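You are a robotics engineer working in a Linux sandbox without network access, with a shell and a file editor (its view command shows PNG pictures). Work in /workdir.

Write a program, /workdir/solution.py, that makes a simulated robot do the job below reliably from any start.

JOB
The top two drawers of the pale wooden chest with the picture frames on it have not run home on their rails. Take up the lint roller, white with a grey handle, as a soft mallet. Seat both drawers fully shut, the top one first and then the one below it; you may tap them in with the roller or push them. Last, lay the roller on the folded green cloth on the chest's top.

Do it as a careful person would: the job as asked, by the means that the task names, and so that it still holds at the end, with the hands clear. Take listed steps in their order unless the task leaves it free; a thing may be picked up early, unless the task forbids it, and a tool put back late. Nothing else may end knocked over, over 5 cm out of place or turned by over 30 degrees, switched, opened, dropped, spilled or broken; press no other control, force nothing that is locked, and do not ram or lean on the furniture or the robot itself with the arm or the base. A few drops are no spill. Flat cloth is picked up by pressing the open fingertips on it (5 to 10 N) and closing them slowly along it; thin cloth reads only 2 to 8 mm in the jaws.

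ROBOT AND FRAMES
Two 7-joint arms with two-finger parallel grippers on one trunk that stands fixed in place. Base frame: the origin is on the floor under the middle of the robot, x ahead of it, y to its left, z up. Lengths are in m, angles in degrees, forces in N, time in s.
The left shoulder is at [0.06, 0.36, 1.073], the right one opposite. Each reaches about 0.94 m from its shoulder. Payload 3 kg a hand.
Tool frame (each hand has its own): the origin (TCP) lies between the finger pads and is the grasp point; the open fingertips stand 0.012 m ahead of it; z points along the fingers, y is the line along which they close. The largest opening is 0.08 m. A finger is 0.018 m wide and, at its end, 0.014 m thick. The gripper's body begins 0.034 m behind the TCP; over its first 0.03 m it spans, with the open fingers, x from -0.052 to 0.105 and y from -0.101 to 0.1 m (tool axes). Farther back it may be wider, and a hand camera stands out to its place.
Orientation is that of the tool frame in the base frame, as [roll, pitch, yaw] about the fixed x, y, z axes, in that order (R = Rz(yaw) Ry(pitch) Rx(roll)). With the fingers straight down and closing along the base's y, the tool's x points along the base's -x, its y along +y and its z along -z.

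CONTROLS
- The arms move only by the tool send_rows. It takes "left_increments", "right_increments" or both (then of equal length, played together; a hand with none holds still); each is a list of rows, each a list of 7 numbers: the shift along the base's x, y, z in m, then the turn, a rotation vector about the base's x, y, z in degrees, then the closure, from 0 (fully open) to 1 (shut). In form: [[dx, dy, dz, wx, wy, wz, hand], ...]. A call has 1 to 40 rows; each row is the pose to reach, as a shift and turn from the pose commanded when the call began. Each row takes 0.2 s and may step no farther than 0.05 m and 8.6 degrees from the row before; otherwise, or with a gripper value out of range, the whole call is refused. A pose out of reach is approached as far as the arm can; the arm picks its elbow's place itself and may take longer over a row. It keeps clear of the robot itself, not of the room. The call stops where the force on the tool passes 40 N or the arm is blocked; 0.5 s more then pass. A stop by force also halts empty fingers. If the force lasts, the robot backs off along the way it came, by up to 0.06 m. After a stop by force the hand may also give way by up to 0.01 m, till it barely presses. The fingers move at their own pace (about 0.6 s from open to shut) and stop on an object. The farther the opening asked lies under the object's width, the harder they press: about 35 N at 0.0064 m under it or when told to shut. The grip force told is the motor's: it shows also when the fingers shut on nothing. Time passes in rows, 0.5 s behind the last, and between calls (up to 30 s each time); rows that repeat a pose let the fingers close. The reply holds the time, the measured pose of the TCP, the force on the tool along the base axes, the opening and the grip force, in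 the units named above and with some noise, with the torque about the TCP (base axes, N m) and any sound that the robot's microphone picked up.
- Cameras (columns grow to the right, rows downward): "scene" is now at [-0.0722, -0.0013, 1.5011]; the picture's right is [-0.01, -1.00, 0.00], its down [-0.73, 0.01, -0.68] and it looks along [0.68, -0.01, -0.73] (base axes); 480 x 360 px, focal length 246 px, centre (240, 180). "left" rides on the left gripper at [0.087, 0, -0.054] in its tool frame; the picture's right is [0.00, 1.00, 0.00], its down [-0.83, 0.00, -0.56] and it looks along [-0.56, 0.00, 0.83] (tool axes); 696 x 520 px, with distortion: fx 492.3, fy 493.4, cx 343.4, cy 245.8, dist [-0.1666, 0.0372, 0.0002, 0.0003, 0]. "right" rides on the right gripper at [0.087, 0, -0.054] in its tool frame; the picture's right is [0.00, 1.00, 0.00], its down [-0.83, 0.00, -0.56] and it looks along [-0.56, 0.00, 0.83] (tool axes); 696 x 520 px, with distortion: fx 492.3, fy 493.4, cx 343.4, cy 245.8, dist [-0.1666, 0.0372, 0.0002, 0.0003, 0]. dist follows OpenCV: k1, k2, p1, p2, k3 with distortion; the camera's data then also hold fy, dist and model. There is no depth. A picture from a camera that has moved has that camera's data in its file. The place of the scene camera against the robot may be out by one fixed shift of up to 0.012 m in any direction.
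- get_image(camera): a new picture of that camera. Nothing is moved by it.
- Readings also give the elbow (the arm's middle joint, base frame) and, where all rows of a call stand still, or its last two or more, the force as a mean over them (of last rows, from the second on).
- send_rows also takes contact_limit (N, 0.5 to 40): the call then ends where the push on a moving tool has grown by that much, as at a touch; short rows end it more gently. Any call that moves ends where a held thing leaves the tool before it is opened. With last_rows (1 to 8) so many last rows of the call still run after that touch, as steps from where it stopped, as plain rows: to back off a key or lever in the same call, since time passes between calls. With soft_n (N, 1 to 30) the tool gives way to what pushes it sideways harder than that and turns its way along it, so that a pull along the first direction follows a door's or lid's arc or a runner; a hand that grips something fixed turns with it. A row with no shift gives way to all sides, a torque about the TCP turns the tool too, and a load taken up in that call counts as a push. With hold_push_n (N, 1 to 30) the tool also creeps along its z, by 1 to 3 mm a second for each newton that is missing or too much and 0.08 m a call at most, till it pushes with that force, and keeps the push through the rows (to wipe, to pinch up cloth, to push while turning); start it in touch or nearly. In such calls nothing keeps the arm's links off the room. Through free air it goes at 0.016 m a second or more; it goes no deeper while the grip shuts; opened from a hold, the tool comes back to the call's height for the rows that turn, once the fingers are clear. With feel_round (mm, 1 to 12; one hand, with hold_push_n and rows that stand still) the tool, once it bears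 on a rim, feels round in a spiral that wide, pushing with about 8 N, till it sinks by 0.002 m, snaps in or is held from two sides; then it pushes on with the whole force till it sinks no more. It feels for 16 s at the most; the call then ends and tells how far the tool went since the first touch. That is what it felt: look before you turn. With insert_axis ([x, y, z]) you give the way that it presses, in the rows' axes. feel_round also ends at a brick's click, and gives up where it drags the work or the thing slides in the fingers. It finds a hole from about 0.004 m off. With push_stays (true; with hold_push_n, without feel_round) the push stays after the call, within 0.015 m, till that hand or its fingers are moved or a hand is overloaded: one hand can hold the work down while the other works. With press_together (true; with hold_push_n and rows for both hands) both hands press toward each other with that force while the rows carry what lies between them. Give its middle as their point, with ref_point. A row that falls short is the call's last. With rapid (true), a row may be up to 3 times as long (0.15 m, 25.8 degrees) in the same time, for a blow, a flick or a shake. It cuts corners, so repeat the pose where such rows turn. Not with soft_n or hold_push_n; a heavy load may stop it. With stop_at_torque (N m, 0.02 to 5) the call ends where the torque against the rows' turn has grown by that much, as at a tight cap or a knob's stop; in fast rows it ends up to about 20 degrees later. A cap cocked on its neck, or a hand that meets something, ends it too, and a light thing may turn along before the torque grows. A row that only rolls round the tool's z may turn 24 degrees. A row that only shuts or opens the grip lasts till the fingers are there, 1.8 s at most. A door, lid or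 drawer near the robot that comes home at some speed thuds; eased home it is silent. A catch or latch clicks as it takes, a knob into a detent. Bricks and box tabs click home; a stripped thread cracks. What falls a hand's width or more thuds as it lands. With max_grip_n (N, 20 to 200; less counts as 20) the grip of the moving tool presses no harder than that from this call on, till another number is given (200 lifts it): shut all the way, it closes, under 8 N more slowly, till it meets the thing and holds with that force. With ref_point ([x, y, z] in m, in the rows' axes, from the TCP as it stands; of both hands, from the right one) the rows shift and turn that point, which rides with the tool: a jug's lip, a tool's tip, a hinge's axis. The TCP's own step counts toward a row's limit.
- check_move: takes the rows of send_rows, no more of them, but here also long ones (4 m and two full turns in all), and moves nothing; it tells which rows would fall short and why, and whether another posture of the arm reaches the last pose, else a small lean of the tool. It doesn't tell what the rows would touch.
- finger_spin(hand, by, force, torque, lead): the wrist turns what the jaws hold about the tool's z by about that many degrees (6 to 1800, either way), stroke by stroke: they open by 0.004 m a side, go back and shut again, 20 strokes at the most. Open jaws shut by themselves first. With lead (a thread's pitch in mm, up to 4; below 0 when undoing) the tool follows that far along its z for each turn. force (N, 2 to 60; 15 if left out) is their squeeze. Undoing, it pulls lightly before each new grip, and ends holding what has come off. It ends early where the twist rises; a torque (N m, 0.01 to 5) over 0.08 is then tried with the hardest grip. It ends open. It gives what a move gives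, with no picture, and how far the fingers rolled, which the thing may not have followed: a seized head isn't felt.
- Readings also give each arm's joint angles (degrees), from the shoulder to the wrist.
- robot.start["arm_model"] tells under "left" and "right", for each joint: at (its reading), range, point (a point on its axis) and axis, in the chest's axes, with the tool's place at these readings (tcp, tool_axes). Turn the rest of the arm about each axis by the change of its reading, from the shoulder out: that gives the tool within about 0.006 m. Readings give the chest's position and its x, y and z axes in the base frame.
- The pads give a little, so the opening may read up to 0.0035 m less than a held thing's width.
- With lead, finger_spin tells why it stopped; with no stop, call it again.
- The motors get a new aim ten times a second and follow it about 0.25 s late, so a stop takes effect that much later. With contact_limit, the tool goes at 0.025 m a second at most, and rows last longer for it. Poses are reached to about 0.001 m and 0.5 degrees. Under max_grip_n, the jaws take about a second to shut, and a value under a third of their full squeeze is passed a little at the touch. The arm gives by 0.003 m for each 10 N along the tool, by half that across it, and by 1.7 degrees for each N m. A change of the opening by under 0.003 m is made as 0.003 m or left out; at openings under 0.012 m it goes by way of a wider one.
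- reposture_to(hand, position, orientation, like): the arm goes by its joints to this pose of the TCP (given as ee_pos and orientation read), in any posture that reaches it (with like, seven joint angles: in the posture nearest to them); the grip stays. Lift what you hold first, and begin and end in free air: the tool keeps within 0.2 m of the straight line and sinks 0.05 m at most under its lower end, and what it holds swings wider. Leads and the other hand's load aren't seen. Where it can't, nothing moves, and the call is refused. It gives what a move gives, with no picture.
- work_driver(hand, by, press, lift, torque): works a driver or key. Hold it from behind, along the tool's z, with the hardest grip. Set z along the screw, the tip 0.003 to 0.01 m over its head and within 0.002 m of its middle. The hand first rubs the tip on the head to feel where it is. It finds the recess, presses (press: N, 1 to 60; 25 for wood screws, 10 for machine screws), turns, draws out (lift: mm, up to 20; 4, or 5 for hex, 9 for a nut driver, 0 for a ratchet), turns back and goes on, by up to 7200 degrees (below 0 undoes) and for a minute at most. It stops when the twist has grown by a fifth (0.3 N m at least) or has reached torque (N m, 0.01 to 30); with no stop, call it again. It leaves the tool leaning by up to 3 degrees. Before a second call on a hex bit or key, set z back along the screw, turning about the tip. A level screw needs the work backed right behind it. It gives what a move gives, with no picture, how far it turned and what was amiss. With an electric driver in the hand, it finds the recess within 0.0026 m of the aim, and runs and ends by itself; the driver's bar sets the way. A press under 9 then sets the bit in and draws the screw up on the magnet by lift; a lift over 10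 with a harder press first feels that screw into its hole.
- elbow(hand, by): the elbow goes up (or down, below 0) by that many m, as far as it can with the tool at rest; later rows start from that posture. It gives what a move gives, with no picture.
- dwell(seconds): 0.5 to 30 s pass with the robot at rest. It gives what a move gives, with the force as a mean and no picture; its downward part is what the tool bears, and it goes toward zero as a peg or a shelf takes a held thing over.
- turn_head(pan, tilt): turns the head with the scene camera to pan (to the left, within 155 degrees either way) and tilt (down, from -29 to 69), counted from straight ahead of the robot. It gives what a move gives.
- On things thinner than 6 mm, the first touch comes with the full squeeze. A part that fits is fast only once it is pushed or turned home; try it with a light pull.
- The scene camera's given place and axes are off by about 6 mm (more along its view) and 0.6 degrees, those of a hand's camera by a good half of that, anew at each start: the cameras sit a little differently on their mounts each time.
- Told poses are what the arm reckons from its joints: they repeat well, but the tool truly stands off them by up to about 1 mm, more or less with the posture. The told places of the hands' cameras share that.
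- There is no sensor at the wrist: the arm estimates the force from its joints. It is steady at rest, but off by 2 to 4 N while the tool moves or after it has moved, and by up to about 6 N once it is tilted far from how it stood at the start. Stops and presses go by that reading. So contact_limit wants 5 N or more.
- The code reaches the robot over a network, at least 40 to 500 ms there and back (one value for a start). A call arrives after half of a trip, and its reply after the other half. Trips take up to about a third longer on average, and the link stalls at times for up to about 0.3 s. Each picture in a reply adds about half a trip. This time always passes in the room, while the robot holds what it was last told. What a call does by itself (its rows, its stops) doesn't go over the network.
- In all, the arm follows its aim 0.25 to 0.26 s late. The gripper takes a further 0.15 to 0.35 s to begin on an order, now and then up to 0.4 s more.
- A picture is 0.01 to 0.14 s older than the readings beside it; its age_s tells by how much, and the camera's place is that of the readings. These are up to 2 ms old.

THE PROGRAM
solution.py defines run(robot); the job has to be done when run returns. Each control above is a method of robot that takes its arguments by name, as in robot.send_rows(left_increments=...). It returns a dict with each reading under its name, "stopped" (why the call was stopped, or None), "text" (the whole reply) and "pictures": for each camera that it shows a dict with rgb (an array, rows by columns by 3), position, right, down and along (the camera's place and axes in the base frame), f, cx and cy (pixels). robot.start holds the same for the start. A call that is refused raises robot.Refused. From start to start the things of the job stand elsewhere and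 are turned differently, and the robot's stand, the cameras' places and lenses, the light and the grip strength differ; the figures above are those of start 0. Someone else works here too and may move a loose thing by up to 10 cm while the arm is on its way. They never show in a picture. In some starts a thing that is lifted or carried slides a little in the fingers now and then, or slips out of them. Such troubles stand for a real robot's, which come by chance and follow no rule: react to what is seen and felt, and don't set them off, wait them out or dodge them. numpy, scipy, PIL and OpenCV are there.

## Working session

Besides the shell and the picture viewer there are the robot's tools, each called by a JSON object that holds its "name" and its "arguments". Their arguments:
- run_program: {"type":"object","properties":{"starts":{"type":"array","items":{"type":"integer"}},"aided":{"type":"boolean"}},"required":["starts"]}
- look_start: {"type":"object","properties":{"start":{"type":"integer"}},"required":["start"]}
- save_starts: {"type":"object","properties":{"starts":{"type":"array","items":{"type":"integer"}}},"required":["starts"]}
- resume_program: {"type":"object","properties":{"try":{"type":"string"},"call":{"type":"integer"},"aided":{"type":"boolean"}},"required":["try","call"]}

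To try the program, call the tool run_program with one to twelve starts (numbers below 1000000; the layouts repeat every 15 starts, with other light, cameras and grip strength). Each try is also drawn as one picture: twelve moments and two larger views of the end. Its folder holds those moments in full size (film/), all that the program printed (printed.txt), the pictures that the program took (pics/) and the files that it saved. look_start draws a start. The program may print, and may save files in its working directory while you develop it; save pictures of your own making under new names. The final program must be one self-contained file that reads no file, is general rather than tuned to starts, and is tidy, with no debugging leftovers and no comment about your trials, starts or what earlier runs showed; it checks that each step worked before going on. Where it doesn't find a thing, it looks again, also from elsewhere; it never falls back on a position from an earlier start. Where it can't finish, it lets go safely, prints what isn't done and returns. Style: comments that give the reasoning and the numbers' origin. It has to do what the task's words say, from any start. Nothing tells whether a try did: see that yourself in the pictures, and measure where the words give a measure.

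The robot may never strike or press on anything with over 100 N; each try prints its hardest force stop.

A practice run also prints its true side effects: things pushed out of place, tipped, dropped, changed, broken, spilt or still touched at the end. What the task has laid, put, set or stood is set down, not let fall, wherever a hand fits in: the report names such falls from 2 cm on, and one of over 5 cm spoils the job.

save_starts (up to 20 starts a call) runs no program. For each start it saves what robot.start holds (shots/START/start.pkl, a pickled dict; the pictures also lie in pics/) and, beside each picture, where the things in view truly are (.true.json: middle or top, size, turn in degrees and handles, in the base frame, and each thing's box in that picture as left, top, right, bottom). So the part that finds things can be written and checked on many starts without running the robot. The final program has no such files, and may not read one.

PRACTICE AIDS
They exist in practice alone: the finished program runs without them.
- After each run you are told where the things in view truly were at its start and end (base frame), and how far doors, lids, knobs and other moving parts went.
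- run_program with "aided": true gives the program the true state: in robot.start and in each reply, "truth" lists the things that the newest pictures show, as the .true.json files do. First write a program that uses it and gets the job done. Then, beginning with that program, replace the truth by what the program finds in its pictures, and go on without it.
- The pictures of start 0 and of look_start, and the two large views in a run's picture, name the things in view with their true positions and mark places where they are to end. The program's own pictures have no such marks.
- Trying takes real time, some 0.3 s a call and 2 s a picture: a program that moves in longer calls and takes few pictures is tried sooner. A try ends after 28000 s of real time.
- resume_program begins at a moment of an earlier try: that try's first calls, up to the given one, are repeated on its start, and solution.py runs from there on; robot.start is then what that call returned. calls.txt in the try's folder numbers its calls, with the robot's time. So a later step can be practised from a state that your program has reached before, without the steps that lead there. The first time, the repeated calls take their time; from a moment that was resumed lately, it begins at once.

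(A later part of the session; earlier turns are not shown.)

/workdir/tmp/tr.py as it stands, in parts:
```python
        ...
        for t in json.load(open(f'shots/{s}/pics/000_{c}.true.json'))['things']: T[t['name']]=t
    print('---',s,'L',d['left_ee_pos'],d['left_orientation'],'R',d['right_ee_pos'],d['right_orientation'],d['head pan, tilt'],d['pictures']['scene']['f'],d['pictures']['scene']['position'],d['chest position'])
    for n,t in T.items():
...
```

View /workdir/tmp/m_right.png

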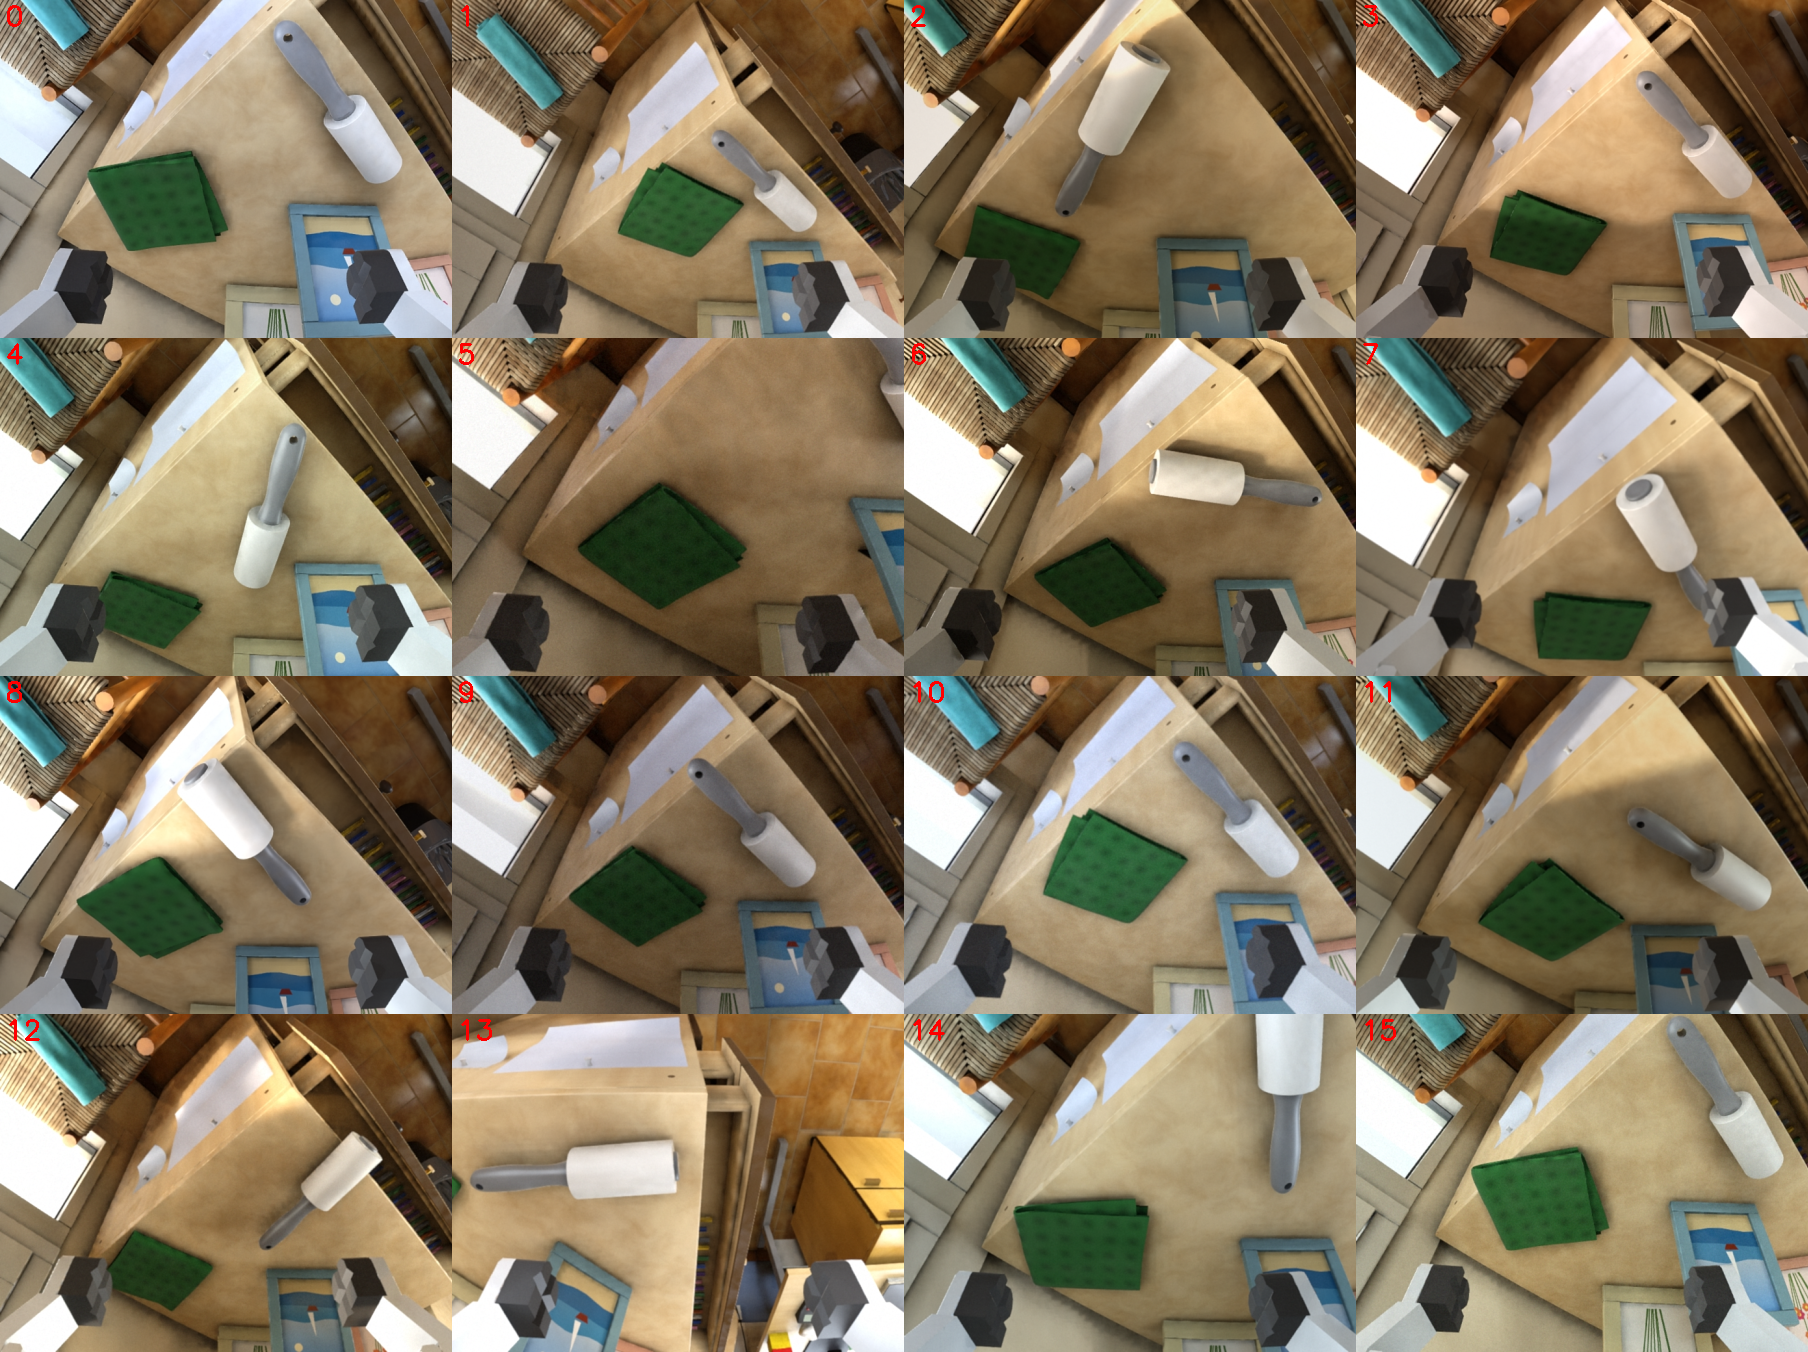

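View /workdir/tmp/m_left.png

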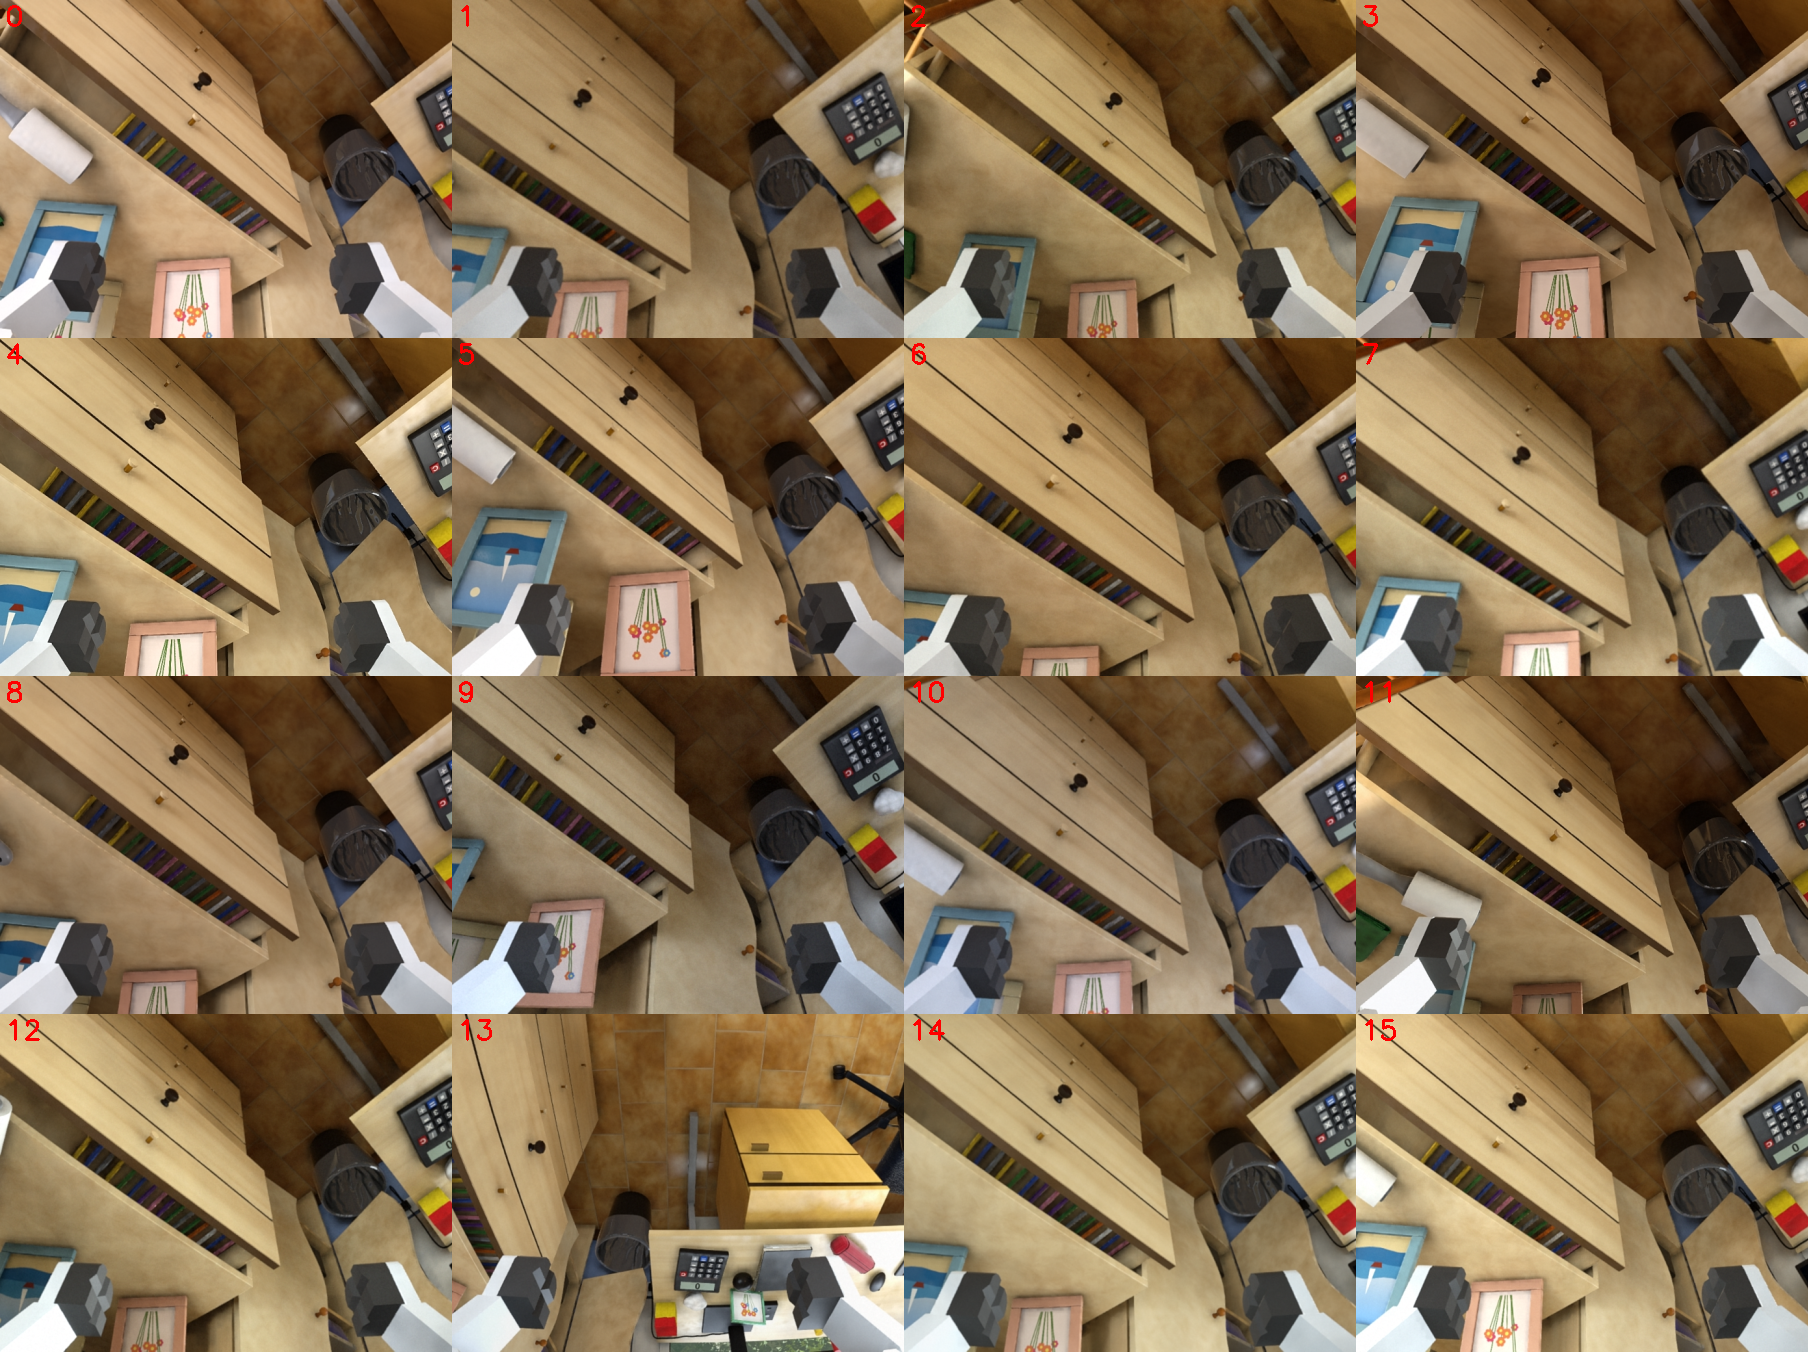

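```bash
cd /workdir; cat > tmp/lib.py <<'E'
import pickle,json,numpy as np,cv2
def load(s):
    d=pickle.load(open(f'/workdir/shots/{s}/start.pkl','rb'))
    T={}
    for c in('scene','left','right'):
        for t in json.load(open(f'/workdir/shots/{s}/pics/000_{c}.true.json'))['things']: T[t['name']]=t
    return d,T
def project(p,P):
    P=np.asarray(P,float); d=P-p['position']
    z=d@np.asarray(p['along']); zz=np.maximum(z,1e-3); x=d@np.asarray(p['right'])/zz; y=d@np.asarray(p['down'])/zz
    r2=x*x+y*y
    ok=z>0.02
    if 'dist' in p:
        k1,k2,p1,p2,k3=p['dist']; ok&=r2<1.3
        k=1+r2*(k1+r2*(k2+r2*k3)); x,y=x*k+2*p1*x*y+p2*(r2+2*x*x),y*k+p1*(r2+2*y*y)+2*p2*x*y
    u=p['f']*x+p['cx']; v=p.get('fy',p['f'])*y+p['cy']
    return np.where(ok,u,-1e4),np.where(ok,v,-1e4)
def chest(T):
    t=T['top chest drawer']; n=np.array(t['axis']); n/=np.linalg.norm(n); u=np.array([n[1],-n[0],0])
    o=np.array(t['handles'][0])-n*t['now']; o[2]=0
    return o,u,n
def rect(p,o,a,b,ra,rb,res):
    A,B=np.meshgrid(np.arange(*ra,res),np.arange(rb[1],rb[0],-res))
    P=o+A[...,None]*a+B[...,None]*b
    u,v=project(p,P)
    return cv2.remap(p['rgb'][...,::-1].copy(),u.astype('f4'),v.astype('f4'),cv2.INTER_LINEAR)
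def grid(im,ra,rb,res,step=.1):
    for a in np.arange(np.ceil(ra[0]/step)*step,ra[1],step):
        x=int(round((a-ra[0])/res)); im[::4,min(x,im.shape[1]-1)]=(0,0,255); cv2.putText(im,f'{a:.2f}',(x+2,12),0,.4,(0,255,255),1)
    for b in np.arange(np.ceil(rb[0]/step)*step,rb[1],step):
        y=int(round((rb[1]-b)/res)); im[min(y,im.shape[0]-1),::4]=(0,0,255); cv2.putText(im,f'{b:.2f}',(2,y-2),0,.4,(0,255,255),1)
    return im
E
cat > tmp/r1.py <<'E'
from lib import *
ra=(-.45,.45);rb=(-.55,.15);res=.001
ims=[]
for s,c in((1,'right'),(0,'left'),(3,'right'),(2,'left')):
    d,T=load(s);o,u,n=chest(T)
    ims.append(grid(rect(d['pictures'][c],o+[0,0,1.02],u,n,ra,rb,res),ra,rb,res))
cv2.imwrite('/workdir/tmp/a.png',np.vstack([np.hstack(ims[:2]),np.hstack(ims[2:])]))
E
cd tmp; python3 r1.py
```

```text
(no output)
```

View /workdir/tmp/a.png

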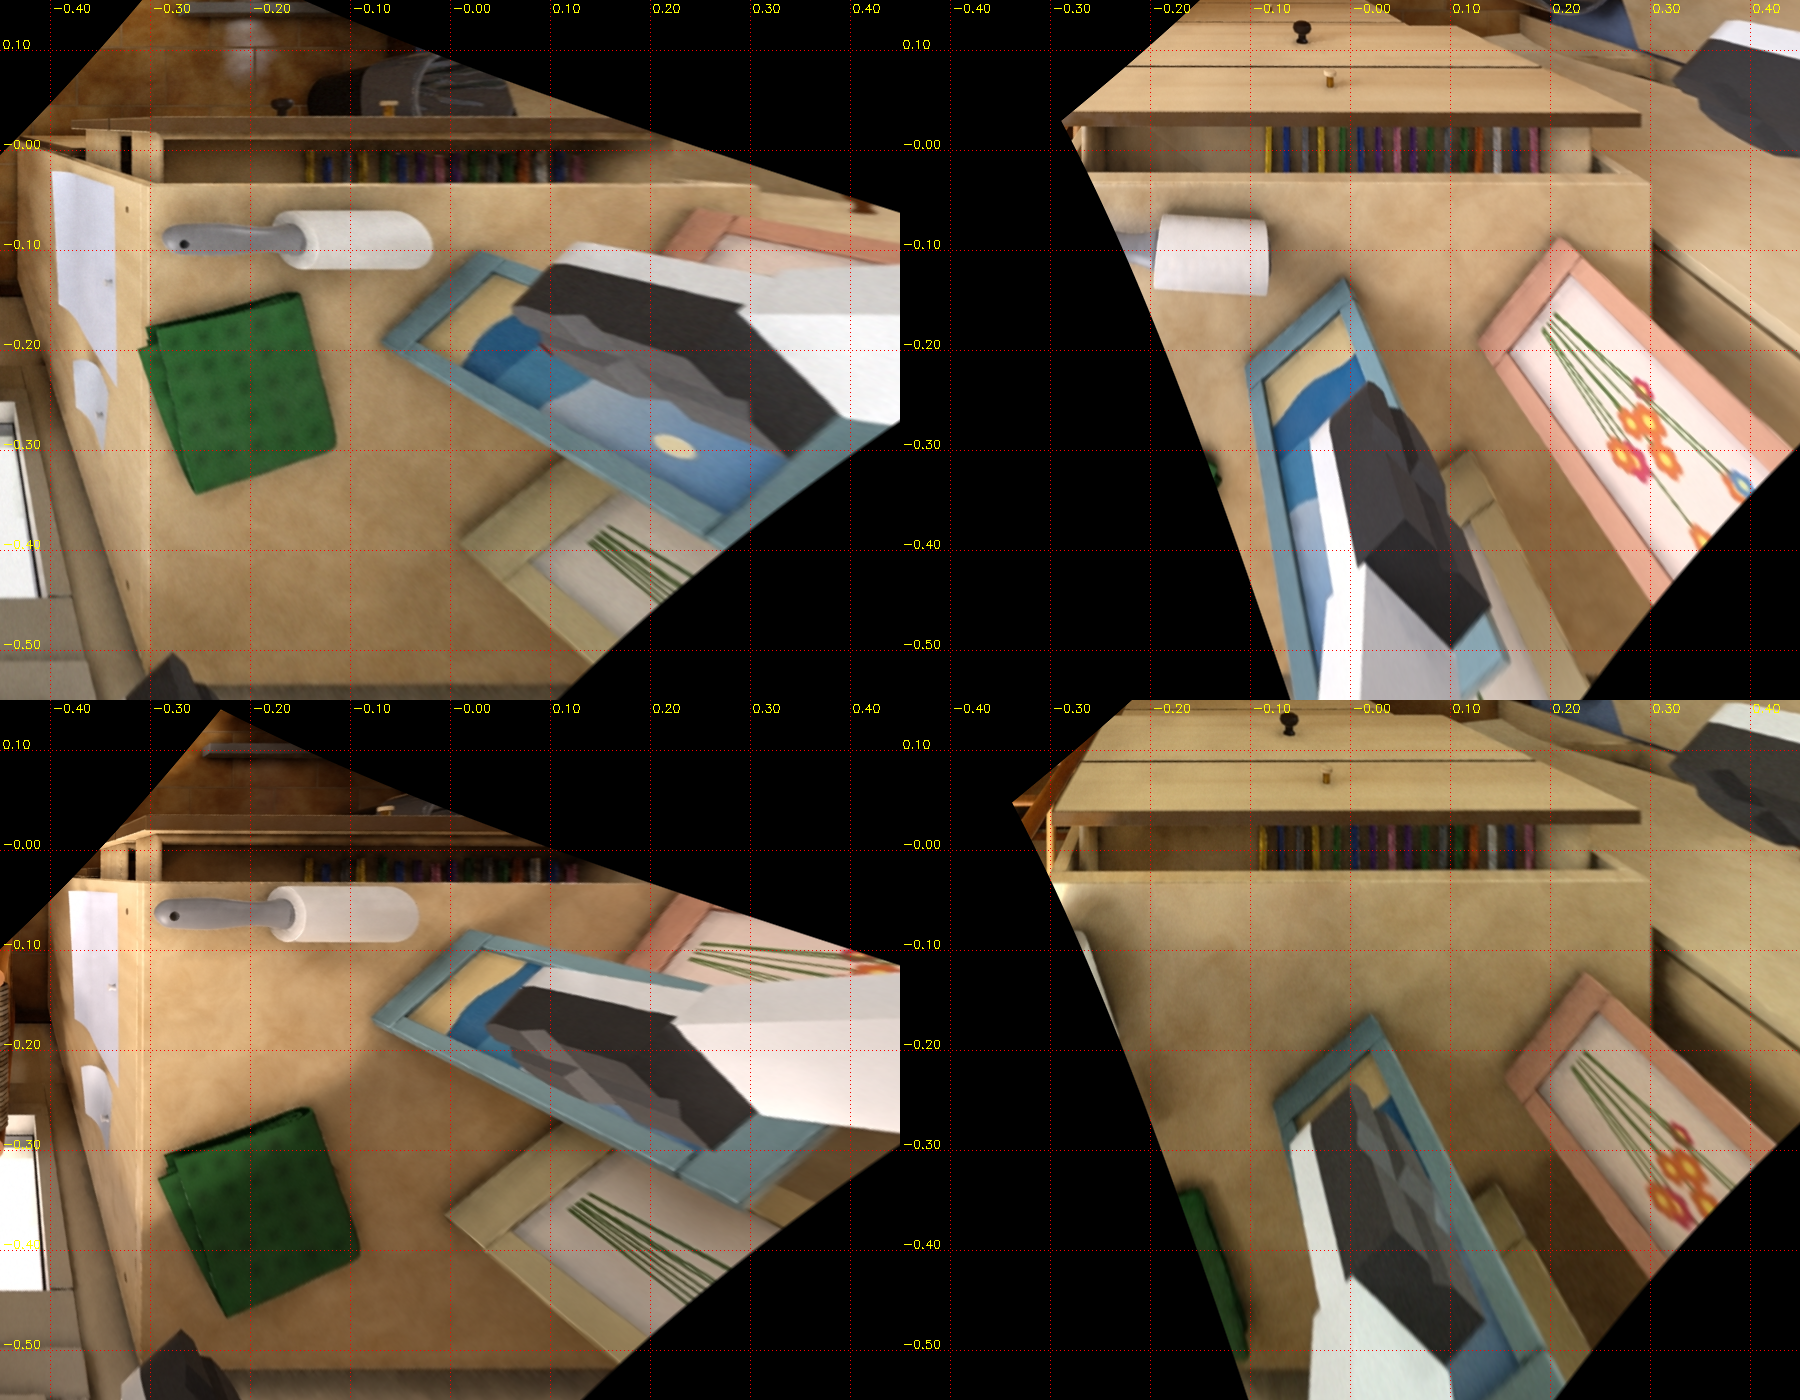

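```bash
cd /workdir; cat > solution.py <<'E'
import numpy as np, pickle
from scipy.spatial.transform import Rotation as Rot
Z=np.array([0,0,1.])
class Bot:
    def __init__(s,robot):
        s.r=robot; s.last=dict(robot.start); s.grip={'left':0,'right':0}; s.pics=[]
    def note(s,rep,tag=''):
        s.last.update(rep)
        return rep
    def pose(s,h):
        return np.array(s.last[h+'_ee_pos']),Rot.from_euler('xyz',s.last[h+'_orientation'],degrees=True)
    def rows(s,h,p,R,grip,step,turn=7,hold=0):
        p0,R0=s.pose(h); d=np.array(p)-p0; w=(R*R0.inv()).as_rotvec(degrees=True)
        n=int(max(1,np.ceil(np.linalg.norm(d)/step),np.ceil(np.linalg.norm(w)/turn)))
        return [[*map(float,d*min(i,n)/n),*map(float,w*min(i,n)/n),grip] for i in range(1,n+1+hold)]
    def move(s,h,p,R=None,grip=None,step=.04,hold=0,tag='',**k):
        if grip is not None: s.grip[h]=grip
        if R is None: R=s.pose(h)[1]
        rep=s.note(s.r.send_rows(**{h+'_increments':s.rows(h,p,R,s.grip[h],step,hold=hold)},**k))
        print(tag,h,'t',rep['time'],'err',np.round(s.pose(h)[0]-p,4),'F',rep[h+'_force'],'T',rep[h+'_torque'],'gap',rep[h+'_finger_gap'],rep[h+'_gripper_force'],'q',rep[h+'_joint angles'],'el',rep[h+'_elbow'],rep['stopped'],list(rep.get('pictures',{})))
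        return rep
    def look(s,c,tag=''):
        rep=s.r.get_image(camera=c); s.pics.append((tag,c,rep['pictures'][c],rep.get('truth'),dict((k,v) for k,v in s.last.items() if k not in('pictures','truth'))))
        return rep
def down(yaw): return Rot.from_euler('xyz',[180,0,180+yaw],degrees=True)
def things(t):
    if isinstance(t,dict): t=t.get('things',t)
    return {x['name']:x for x in t}
def run(robot):
    b=Bot(robot); print(type(robot.start['truth']),str(robot.start['truth'])[:300])
    T=things(robot.start['truth'])
    t=T['top chest drawer']; n=np.array(t['axis']); n/=np.linalg.norm(n); u=np.array([n[1],-n[0],0])
    o=np.array(t['handles'][0])-n*(t['now']+.031); o[2]=0
    C=lambda a,c,z:o+a*u+c*n+z*Z
    inyaw=np.degrees(np.arctan2(-n[1],-n[0]))
    r=T['lint roller']; yaw=r['yaw']; d=np.array([np.cos(np.radians(yaw)),np.sin(np.radians(yaw)),0])
    g=np.array(r['centre'])-.025*d
    try:
        rep=robot.check_move(right_increments=[[0,0,0,0,0,170,0],[0,0,0,0,0,260,0],[.8,0,0,0,0,0,0]]); print({k:v for k,v in rep.items()})
        b.move('left',[.35,.50,1.35],down(-20),tag='park')
        b.look('left','park')
        b.move('right',g+.2*Z,down(yaw),tag='over'); b.look('right','over')
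        b.move('right',g+.1*Z,tag='near'); b.look('right','near')
        b.move('right',g,step=.02,tag='down'); b.look('right','down')
        rep=b.move('right',g,grip=1,hold=5,tag='shut'); print(rep['text']); b.look('right','shut')
        b.move('right',g+.08*Z,step=.02,tag='lift'); b.look('right','lift')
        b.move('right',C(-.15,.23,1.126),down(inyaw),tag='out'); b.look('right','out')
        for z in(.96,.81):
            b.move('right',C(-.15,.23,z),down(inyaw),tag='pre'); b.look('right','pre'); b.look('scene','pre');b.look('left','pre')
            b.move('right',C(-.15,.12,z),step=.005,contact_limit=30,tag='push'); rep=b.look('right','push'); print(rep['truth'])
            print('n',(b.pose('right')[0]-o)@n)
            b.move('right',C(-.15,.23,z),down(inyaw),tag='back');b.look('left','back')
        b.move('right',C(-.15,.23,1.14),tag='up')
        c=np.array(T['folded cleaning cloth']['centre']); 
        p=c+.045*n; p[2]=1.14
        b.move('right',p,down(inyaw),tag='overcloth'); b.look('right','overcloth')
        p[2]=1.055
        b.move('right',p,step=.005,contact_limit=6,tag='set'); b.look('right','set')
        b.move('right',b.pose('right')[0],grip=0,hold=4,tag='open')
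        p[2]=1.3
        b.move('right',p,tag='clear'); b.look('right','end'); b.look('scene','end')
    finally:
        pickle.dump(b.pics,open('pics.pkl','wb'))
E
```

```text
(no output)
```

{"name": "run_program", "arguments": {"starts": [0], "aided": true}}

```text
start 0: the program ran to its end; ended at 47 s after 40 calls; force stops 0; side effects: none; picture: runs/002_start0/film.png
truly, at the start (base frame, m): lint roller middle [0.585, -0.008, 1.046], turned 42.0 degrees; top chest drawer middle [0.762, 0.089, 0.944], slid to 0.05 (shut 0.0, open 0.36); fourth chest drawer middle [0.758, 0.094, 0.784], slid to 0.05 (shut 0.0, open 0.36); folded cleaning cloth middle [0.749, -0.222, 1.03], turned -168.0 degrees; photo frame middle [0.793, 0.023, 1.109], turned -93.0 degrees
truly, at the end (base frame, m): lint roller middle [0.729, -0.207, 1.066], turned -46.0 degrees; top chest drawer middle [0.798, 0.054, 0.944], slid to -0.0 (shut 0.0, open 0.36); fourth chest drawer middle [0.793, 0.058, 0.784], slid to -0.0 (shut 0.0, open 0.36); folded cleaning cloth middle [0.749, -0.222, 1.03], turned -168.0 degrees; photo frame middle [0.793, 0.023, 1.109], turned -93.0 degrees; photo frame middle [0.999, -0.039, 1.141], turned -97.0 degrees; pinned note middle [0.696, -0.288, 0.867], its own corners [[0.643, -0.271, 0.86], [0.718, -0.325, 0.823], [0.74, -0.323, 0.891], [0.67, -0.254, 0.912]], 39% lying open
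truly, parts that move: top chest drawer slides from 0 (shut) to 360 (open) mm: 50 at the start, -0 to 50 on the way, -0 at the end; fourth chest drawer slides from 0 (shut) to 360 (open) mm: 50 at the start, -0 to 50 on the way, -0 at the end; third chest drawer slides from 0 (shut) to 360 (open) mm: 0 at the start, 0 to 0 on the way, 0 at the end
paper tape roll', 'centre': [0.692, 0.004, 0.752], 'size': [0.048, 0.046, 0.03], 'yaw': -134.0, 'tilt': 0, 'foot_top_z': [0.737, 0.767]}, {'name': 'paper tape roll', 'centre': [0.743, 0.055, 0.752], 'size': [0.048, 0.046, 0.03], 'yaw': -131.0, 'tilt': 0, 'foot_top_z': [0.737, 0.767]}, {'name': 'pinned note', 'centre': [0.57, -0.158, 0.815], 'corners': [[0.658, -0.242, 0.767], [0.484, -0.068, 0.931], [0.472, -0.093, 0.698], [0.65, -0.254, 0.701]], 'top_z': 0.939, 'own_corners': [[0.472, -0.093, 0.698], [0.65, -0.254, 0.701], [0.654, -0.238, 0.939], [0.484, -0.068, 0.931]], 'lies_open': 0.1}, {'name': 'third chest drawer', 'centre': [0.793, 0.058, 0.592], 'handles': [[0.668, 0.183, 0.612]], 'moves': 'slides', 'axis': [-0.71, 0.71, 0.0], 'now': 0.0, 'shut_open': [0.0, 0.36]}, {'name': 'motif stamp', 'centre': [0.886, 0.206, 0.747], 'size': [0.048, 0.034, 0.021], 'yaw': -127.0, 'tilt': 0, 'foot_top_z': [0.737, 0.758]}, {'name': 'paper tape roll', 'centre': [0.891, 0.101, 0.744], 'size': [0.048, 0.046, 0.015], 'yaw': -141.0, 'tilt': 0, 'foot_top_z': [0.737, 0.752]}, {'name': 'photo frame', 'centre': [0.793, 0.023, 1.109], 'size': [0.135, 0.089, 0.178], 'yaw': -93.0, 'tilt': 0, 'foot_top_z': [1.02, 1.198]}]
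n 0.14654879861599301
back right t 32.1 err [ 0.0008 -0.0004  0.0002] F [1.0, 1.2, -0.3] T [0.08, 0.2, -0.05] gap 0.0232 34.4 q [50.7, 43.5, 8.2, 94.8, -8.3, 42.3, 108.0] el [0.226, -0.138, 1.2458] None []
up right t 34.7 err [-0.0001  0.0008  0.0011] F [0.3, 1.9, -1.1] T [-0.17, 0.08, -0.17] gap 0.0232 35.2 q [50.1, 23.9, 10.4, 75.7, -4.1, 80.7, 105.4] el [0.1779, -0.195, 1.329] None []
overcloth right t 37.9 err [-0.0001 -0.0002 -0.0006] F [-0.4, 1.9, -0.9] T [-0.18, 0.02, -0.16] gap 0.0232 35.1 q [18.0, 22.9, -4.7, 77.2, 1.9, 80.0, 58.5] el [0.2509, -0.305, 1.332] None []
set right t 41.9 err [0.0005 0.0002 0.0127] F [0.8, 1.0, 1.2] T [0.0, 0.05, 0.01] gap 0.023 34.9 q [18.2, 23.6, -4.5, 86.6, 1.8, 69.7, 58.6] el [0.2541, -0.303, 1.3299] stopped in row 16 (right hand): the force on the tool changed by as much as was asked; the commanded pose now lies on the row's line, as far along as the tool got []
open right t 44.8 err [ 0.     -0.0001  0.    ] F [0.4, 0.7, 1.3] T [-0.04, 0.02, 0.0] gap 0.08 0.0 q [18.2, 23.6, -4.5, 86.6, 1.8, 69.8, 58.5] el [0.2541, -0.303, 1.3299] None []
clear right t 46.7 err [-0.0012 -0.     -0.0219] F [1.2, 2.1, 1.3] T [-0.15, 0.17, 0.02] gap 0.08 0.1 q [16.1, 38.0, -4.1, 31.2, 2.7, 110.7, 58.9] el [0.3107, -0.294, 1.271] None []
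```

```bash
cd /workdir; ls runs/002_start0 runs/002_start0/pics | head -40; cut -c1-420 runs/002_start0/printed.txt
```

```text
runs/002_start0:
calls.txt
film
film.png
pics
pics.pkl
printed.txt
solution.py

runs/002_start0/pics:
000_left.json
000_left.png
000_right.json
000_right.png
000_scene.json
000_scene.png
003_left.json
003_left.png
005_right.json
005_right.png
008_right.json
008_right.png
010_right.json
010_right.png
012_right.json
012_right.png
015_right.json
015_right.png
017_right.json
017_right.png
020_right.json
020_right.png
021_scene.json
021_scene.png
022_left.json
022_left.png
025_right.json
025_right.png
027_left.json
027_left.png
<class 'list'> [{'name': 'lint roller', 'centre': [0.585, -0.008, 1.046], 'size': [0.217, 0.051, 0.051], 'yaw': 42.0, 'tilt': 0, 'foot_top_z': [1.02, 1.071], 'handles': [[0.543, -0.045, 1.046]]}, {'name': 'top chest drawer', 'centre': [0.762, 0.089, 0.944], 'handles': [[0.633, 0.219, 0.959]], 'moves': 'slides', 'a
{'stopped': None, 'text': 'right hand would fall short: row 3 (row 3: joint 1 at its end (1 is at the shoulder); short by 0.672 m and 218.0 degrees; no clear posture reaches the last pose from here)', 'right hand would fall short': 'row 3 (row 3: joint 1 at its end (1 is at the shoulder); short by 0.672 m and 218.0 degrees; no clear posture reaches the last pose from here)', 'truth': [{'name': 'lint roller', 'centre'
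park left t 2.3 err [-0.0001 -0.0007  0.0002] F [-1.2, -0.3, 0.8] T [-0.08, -0.08, 0.18] gap 0.08 0.0 q [2.4, -37.6, -15.8, 110.0, -10.0, 106.5, -33.2] el [-0.0691, 0.3881, 1.372] None []
over right t 4.4 err [-0.0008  0.0004 -0.0002] F [1.1, 0.1, 0.3] T [-0.05, 0.1, -0.11] gap 0.08 0.0 q [25.0, 10.0, 9.8, 80.1, -1.7, 90.2, -7.7] el [0.176, -0.2901, 1.3702] None []
near right t 5.9 err [ 0.0007 -0.0002  0.0005] F [0.0, 2.2, 0.4] T [-0.25, -0.05, -0.07] gap 0.08 0.1 q [24.4, 8.4, 9.8, 96.7, -1.4, 75.0, -7.7] el [0.1701, -0.2951, 1.3739] None []
down right t 7.8 err [-0.0001  0.     -0.0005] F [0.6, 1.8, 1.2] T [-0.22, 0.1, 0.08] gap 0.08 0.0 q [24.3, 11.6, 9.9, 107.5, -2.2, 61.1, -7.1] el [0.185, -0.2879, 1.366] None []
shut right t 10.6 err [-0.0001 -0.0001  0.0009] F [-0.2, 2.3, 1.5] T [-0.31, -0.01, -0.02] gap 0.0243 35.0 q [24.2, 11.5, 9.9, 107.4, -2.2, 61.3, -7.2] el [0.1842, -0.2881, 1.3661] None []
time: 10.6
left_ee_pos: [0.3501, 0.4996, 1.3502]
left_orientation: [-180.0, -0.3, 160.0]
left_force: [-0.6, 0.7, 0.1]
left_mean force: [-0.61, 0.82, 0.19]
left_torque: [-0.19, -0.05, 0.16]
left_finger_gap: 0.08
left_gripper_force: 0.0
left_joint angles: [2.4, -37.6, -15.7, 110.0, -10.1, 106.5, -33.0]
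left_elbow: [-0.0691, 0.3881, 1.372]
right_ee_pos: [0.5663, -0.0248, 1.0469]
right_orientation: [180.0, 0.0, -137.9]
right_force: [-0.2, 2.3, 1.5]
right_mean force: [-0.22, 2.38, 1.68]
right_torque: [-0.31, -0.01, -0.02]
right_finger_gap: 0.0243
right_gripper_force: 35.0
right_joint angles: [24.2, 11.5, 9.9, 107.4, -2.2, 61.3, -7.2]
right_elbow: [0.1842, -0.2881, 1.3661]
right joints allow a turn about the tool's z of: [130.0, -200.0]
chest position: [-0.0001, 0.0001, 1.073]
chest axes: [[1.0, 0.0, 0.0], [0.0, 1.0, 0.0], [0.0, 0.0, 1.0]]
head pan, tilt: [-0.8, 47.0]
lift right t 12.1 err [-0.0002 -0.0002 -0.0001] F [0.8, 0.1, -1.0] T [0.07, 0.19, -0.14] gap 0.0243 34.6 q [24.0, 8.7, 10.2, 99.3, -1.6, 72.2, -7.6] el [0.171, -0.2942, 1.3729] None []
out right t 15.4 err [ 0.0004  0.     -0.0009] F [2.0, 0.9, -1.3] T [0.05, 0.29, -0.15] gap 0.0243 34.6 q [48.4, 23.8, 12.4, 78.4, -5.4, 78.2, 105.6] el [0.1801, -0.198, 1.3298] None []
pre right t 17.2 err [-0.0003  0.0001  0.0007] F [0.1, 2.5, -0.5] T [-0.1, 0.02, -0.09] gap 0.0243 34.5 q [48.4, 29.9, 11.4, 93.4, -6.7, 57.4, 107.4] el [0.1991, -0.1789, 1.307] None []
push right t 22.6 err [-0.0219  0.0214 -0.0004] F [1.3, 0.6, -0.5] T [0.04, 0.12, -0.11] gap 0.0234 34.8 q [42.7, 27.6, 9.9, 97.2, -5.2, 56.0, 99.7] el [0.211, -0.201, 1.3151] stopped in row 22 (right hand): the force on the tool changed by as much as was asked; the commanded pose now lies on the row's line, as far along as the tool got []
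[{'name': 'lint roller', 'centre': [0.491, 0.147, 0.957], 'size': [0.217, 0.051, 0.051], 'yaw': -47.0, 'tilt': 8, 'foot_top_z': [0.926, 0.988], 'handles': [[0.452, 0.188, 0.958]]}, {'name': 'top chest drawer', 'centre': [0.798, 0.054, 0.944], 'handles': [[0.668, 0.183, 0.959]], 'moves': 'slides', 'axis': [-0.71, 0.71, 0.0], 'now': -0.0, 'shut_open': [0.0, 0.36]}, {'name': 'fourth chest drawer', 'centre': [0.758, 0.09
n 0.15057930726875632
back right t 23.7 err [0.0005 0.0004 0.0008] F [1.4, 1.6, -0.1] T [-0.1, 0.3, -0.14] gap 0.0234 34.9 q [48.7, 30.0, 11.1, 93.3, -6.7, 57.4, 107.2] el [0.1992, -0.178, 1.3061] None []
pre right t 25.2 err [-0.0005  0.001   0.0001] F [-1.0, 1.4, -1.0] T [0.0, -0.03, -0.11] gap 0.0234 34.9 q [50.5, 43.5, 8.7, 94.9, -9.3, 42.2, 108.4] el [0.2268, -0.1391, 1.2459] None []
push right t 30.8 err [-0.0198  0.0178 -0.001 ] F [-1.7, 2.7, -0.9] T [-0.27, 0.13, 0.0] gap 0.0232 34.8 q [43.8, 41.3, 7.9, 99.1, -8.2, 40.1, 100.6] el [0.2472, -0.165, 1.257] stopped in row 23 (right hand): the force on the tool changed by as much as was asked; the commanded pose now lies on the row's line, as far along as the tool got []
[{'name': 'lint roller', 'centre': [0.494, 0.144, 0.808], 'size': [0.217, 0.051, 0.051], 'yaw': -45.0, 'tilt': 8, 'foot_top_z': [0.778, 0.837], 'handles': [[0.454, 0.184, 0.808]]}, {'name': 'top chest drawer', 'centre': [0.798, 0.054, 0.944], 'handles': [[0.668, 0.183, 0.959]], 'moves': 'slides', 'axis': [-0.71, 0.71, 0.0], 'now': -0.0, 'shut_open': [0.0, 0.36]}, {'name': 'fourth chest drawer', 'centre': [0.793, 0.05
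n 0.14654879861599301
back right t 32.1 err [ 0.0008 -0.0004  0.0002] F [1.0, 1.2, -0.3] T [0.08, 0.2, -0.05] gap 0.0232 34.4 q [50.7, 43.5, 8.2, 94.8, -8.3, 42.3, 108.0] el [0.226, -0.138, 1.2458] None []
up right t 34.7 err [-0.0001  0.0008  0.0011] F [0.3, 1.9, -1.1] T [-0.17, 0.08, -0.17] gap 0.0232 35.2 q [50.1, 23.9, 10.4, 75.7, -4.1, 80.7, 105.4] el [0.1779, -0.195, 1.329] None []
overcloth right t 37.9 err [-0.0001 -0.0002 -0.0006] F [-0.4, 1.9, -0.9] T [-0.18, 0.02, -0.16] gap 0.0232 35.1 q [18.0, 22.9, -4.7, 77.2, 1.9, 80.0, 58.5] el [0.2509, -0.305, 1.332] None []
set right t 41.9 err [0.0005 0.0002 0.0127] F [0.8, 1.0, 1.2] T [0.0, 0.05, 0.01] gap 0.023 34.9 q [18.2, 23.6, -4.5, 86.6, 1.8, 69.7, 58.6] el [0.2541, -0.303, 1.3299] stopped in row 16 (right hand): the force on the tool changed by as much as was asked; the commanded pose now lies on the row's line, as far along as the tool got []
open right t 44.8 err [ 0.     -0.0001  0.    ] F [0.4, 0.7, 1.3] T [-0.04, 0.02, 0.0] gap 0.08 0.0 q [18.2, 23.6, -4.5, 86.6, 1.8, 69.8, 58.5] el [0.2541, -0.303, 1.3299] None []
clear right t 46.7 err [-0.0012 -0.     -0.0219] F [1.2, 2.1, 1.3] T [-0.15, 0.17, 0.02] gap 0.08 0.1 q [16.1, 38.0, -4.1, 31.2, 2.7, 110.7, 58.9] el [0.3107, -0.294, 1.271] None []
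```

View /workdir/runs/002_start0/film.png

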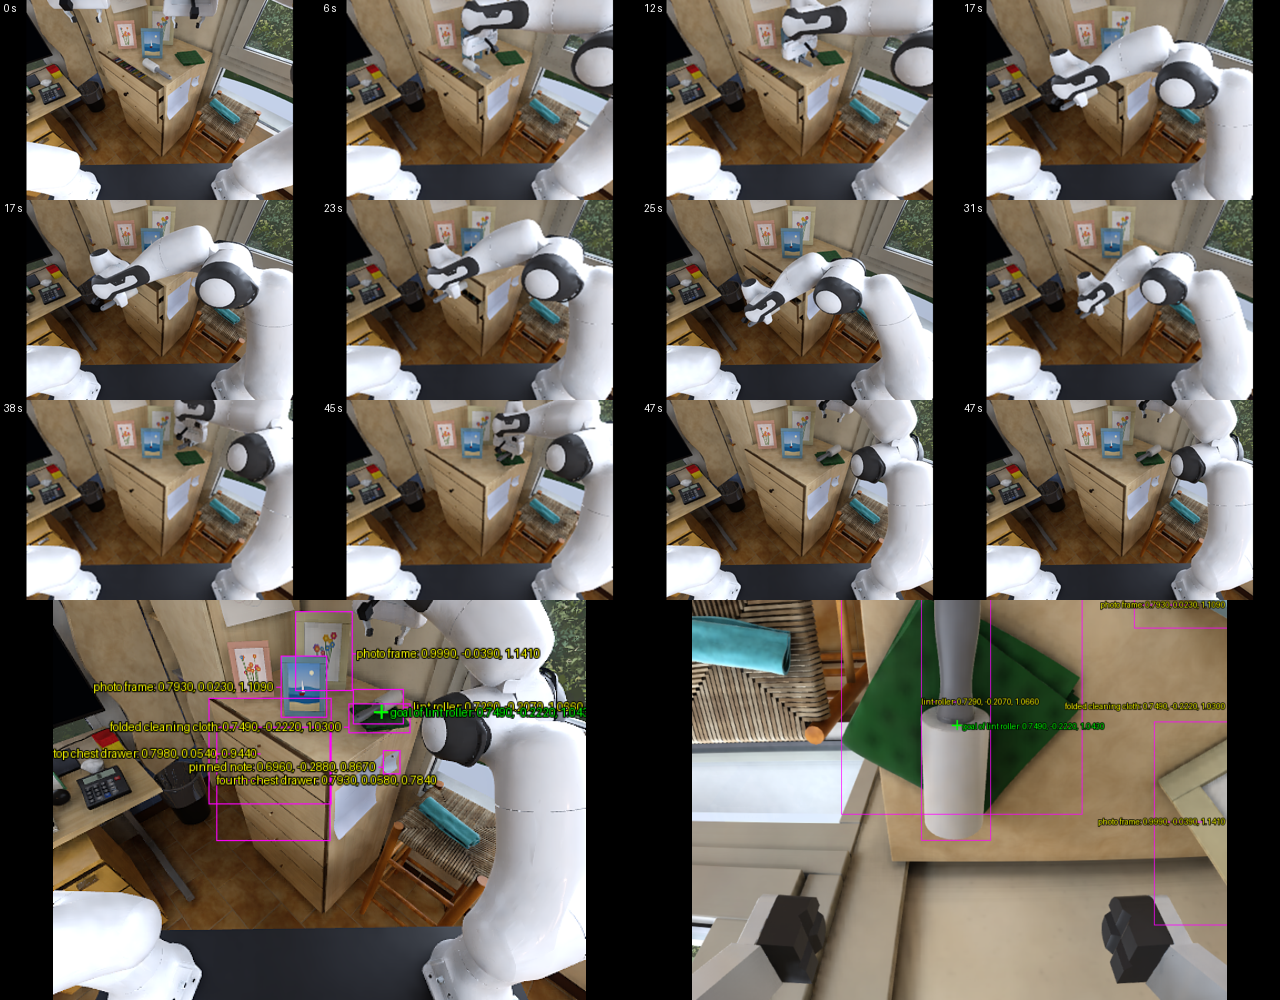

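```bash
cd /workdir; cat > tmp/show.py <<'E'
import sys,pickle,numpy as np,cv2
def sheet(ims,cols,out,w=464,h=347):
    o=[]
    for t,im in ims:
        im=cv2.resize(np.ascontiguousarray(im),(w,h),interpolation=cv2.INTER_AREA); cv2.putText(im,t,(5,18),0,.6,(0,0,255),2); o.append(im)
    while len(o)%cols:o.append(np.zeros_like(o[0]))
    cv2.imwrite(out,np.vstack([np.hstack(o[i:i+cols]) for i in range(0,len(o),cols)]))
if __name__=='__main__':
    import glob,os
    fs=[f for d in sys.argv[1].split(',') for f in sorted(glob.glob(d+'/pics/*.png'))]
    if len(sys.argv)>2: fs=[f for f in fs if any(k in os.path.basename(f) for k in sys.argv[2].split(','))]
    w=int(sys.argv[3]) if len(sys.argv)>3 else 400
    sheet([(os.path.basename(f)[:-4],cv2.imread(f)) for f in fs],max(1,min(len(fs),1600//w)),'/workdir/tmp/a.png',w,w*3//4)
E
python3 tmp/show.py runs/002_start0 003,005,008,010,012,015,017,020,022,025,027,029,03,04
```

```text
(no output)
```

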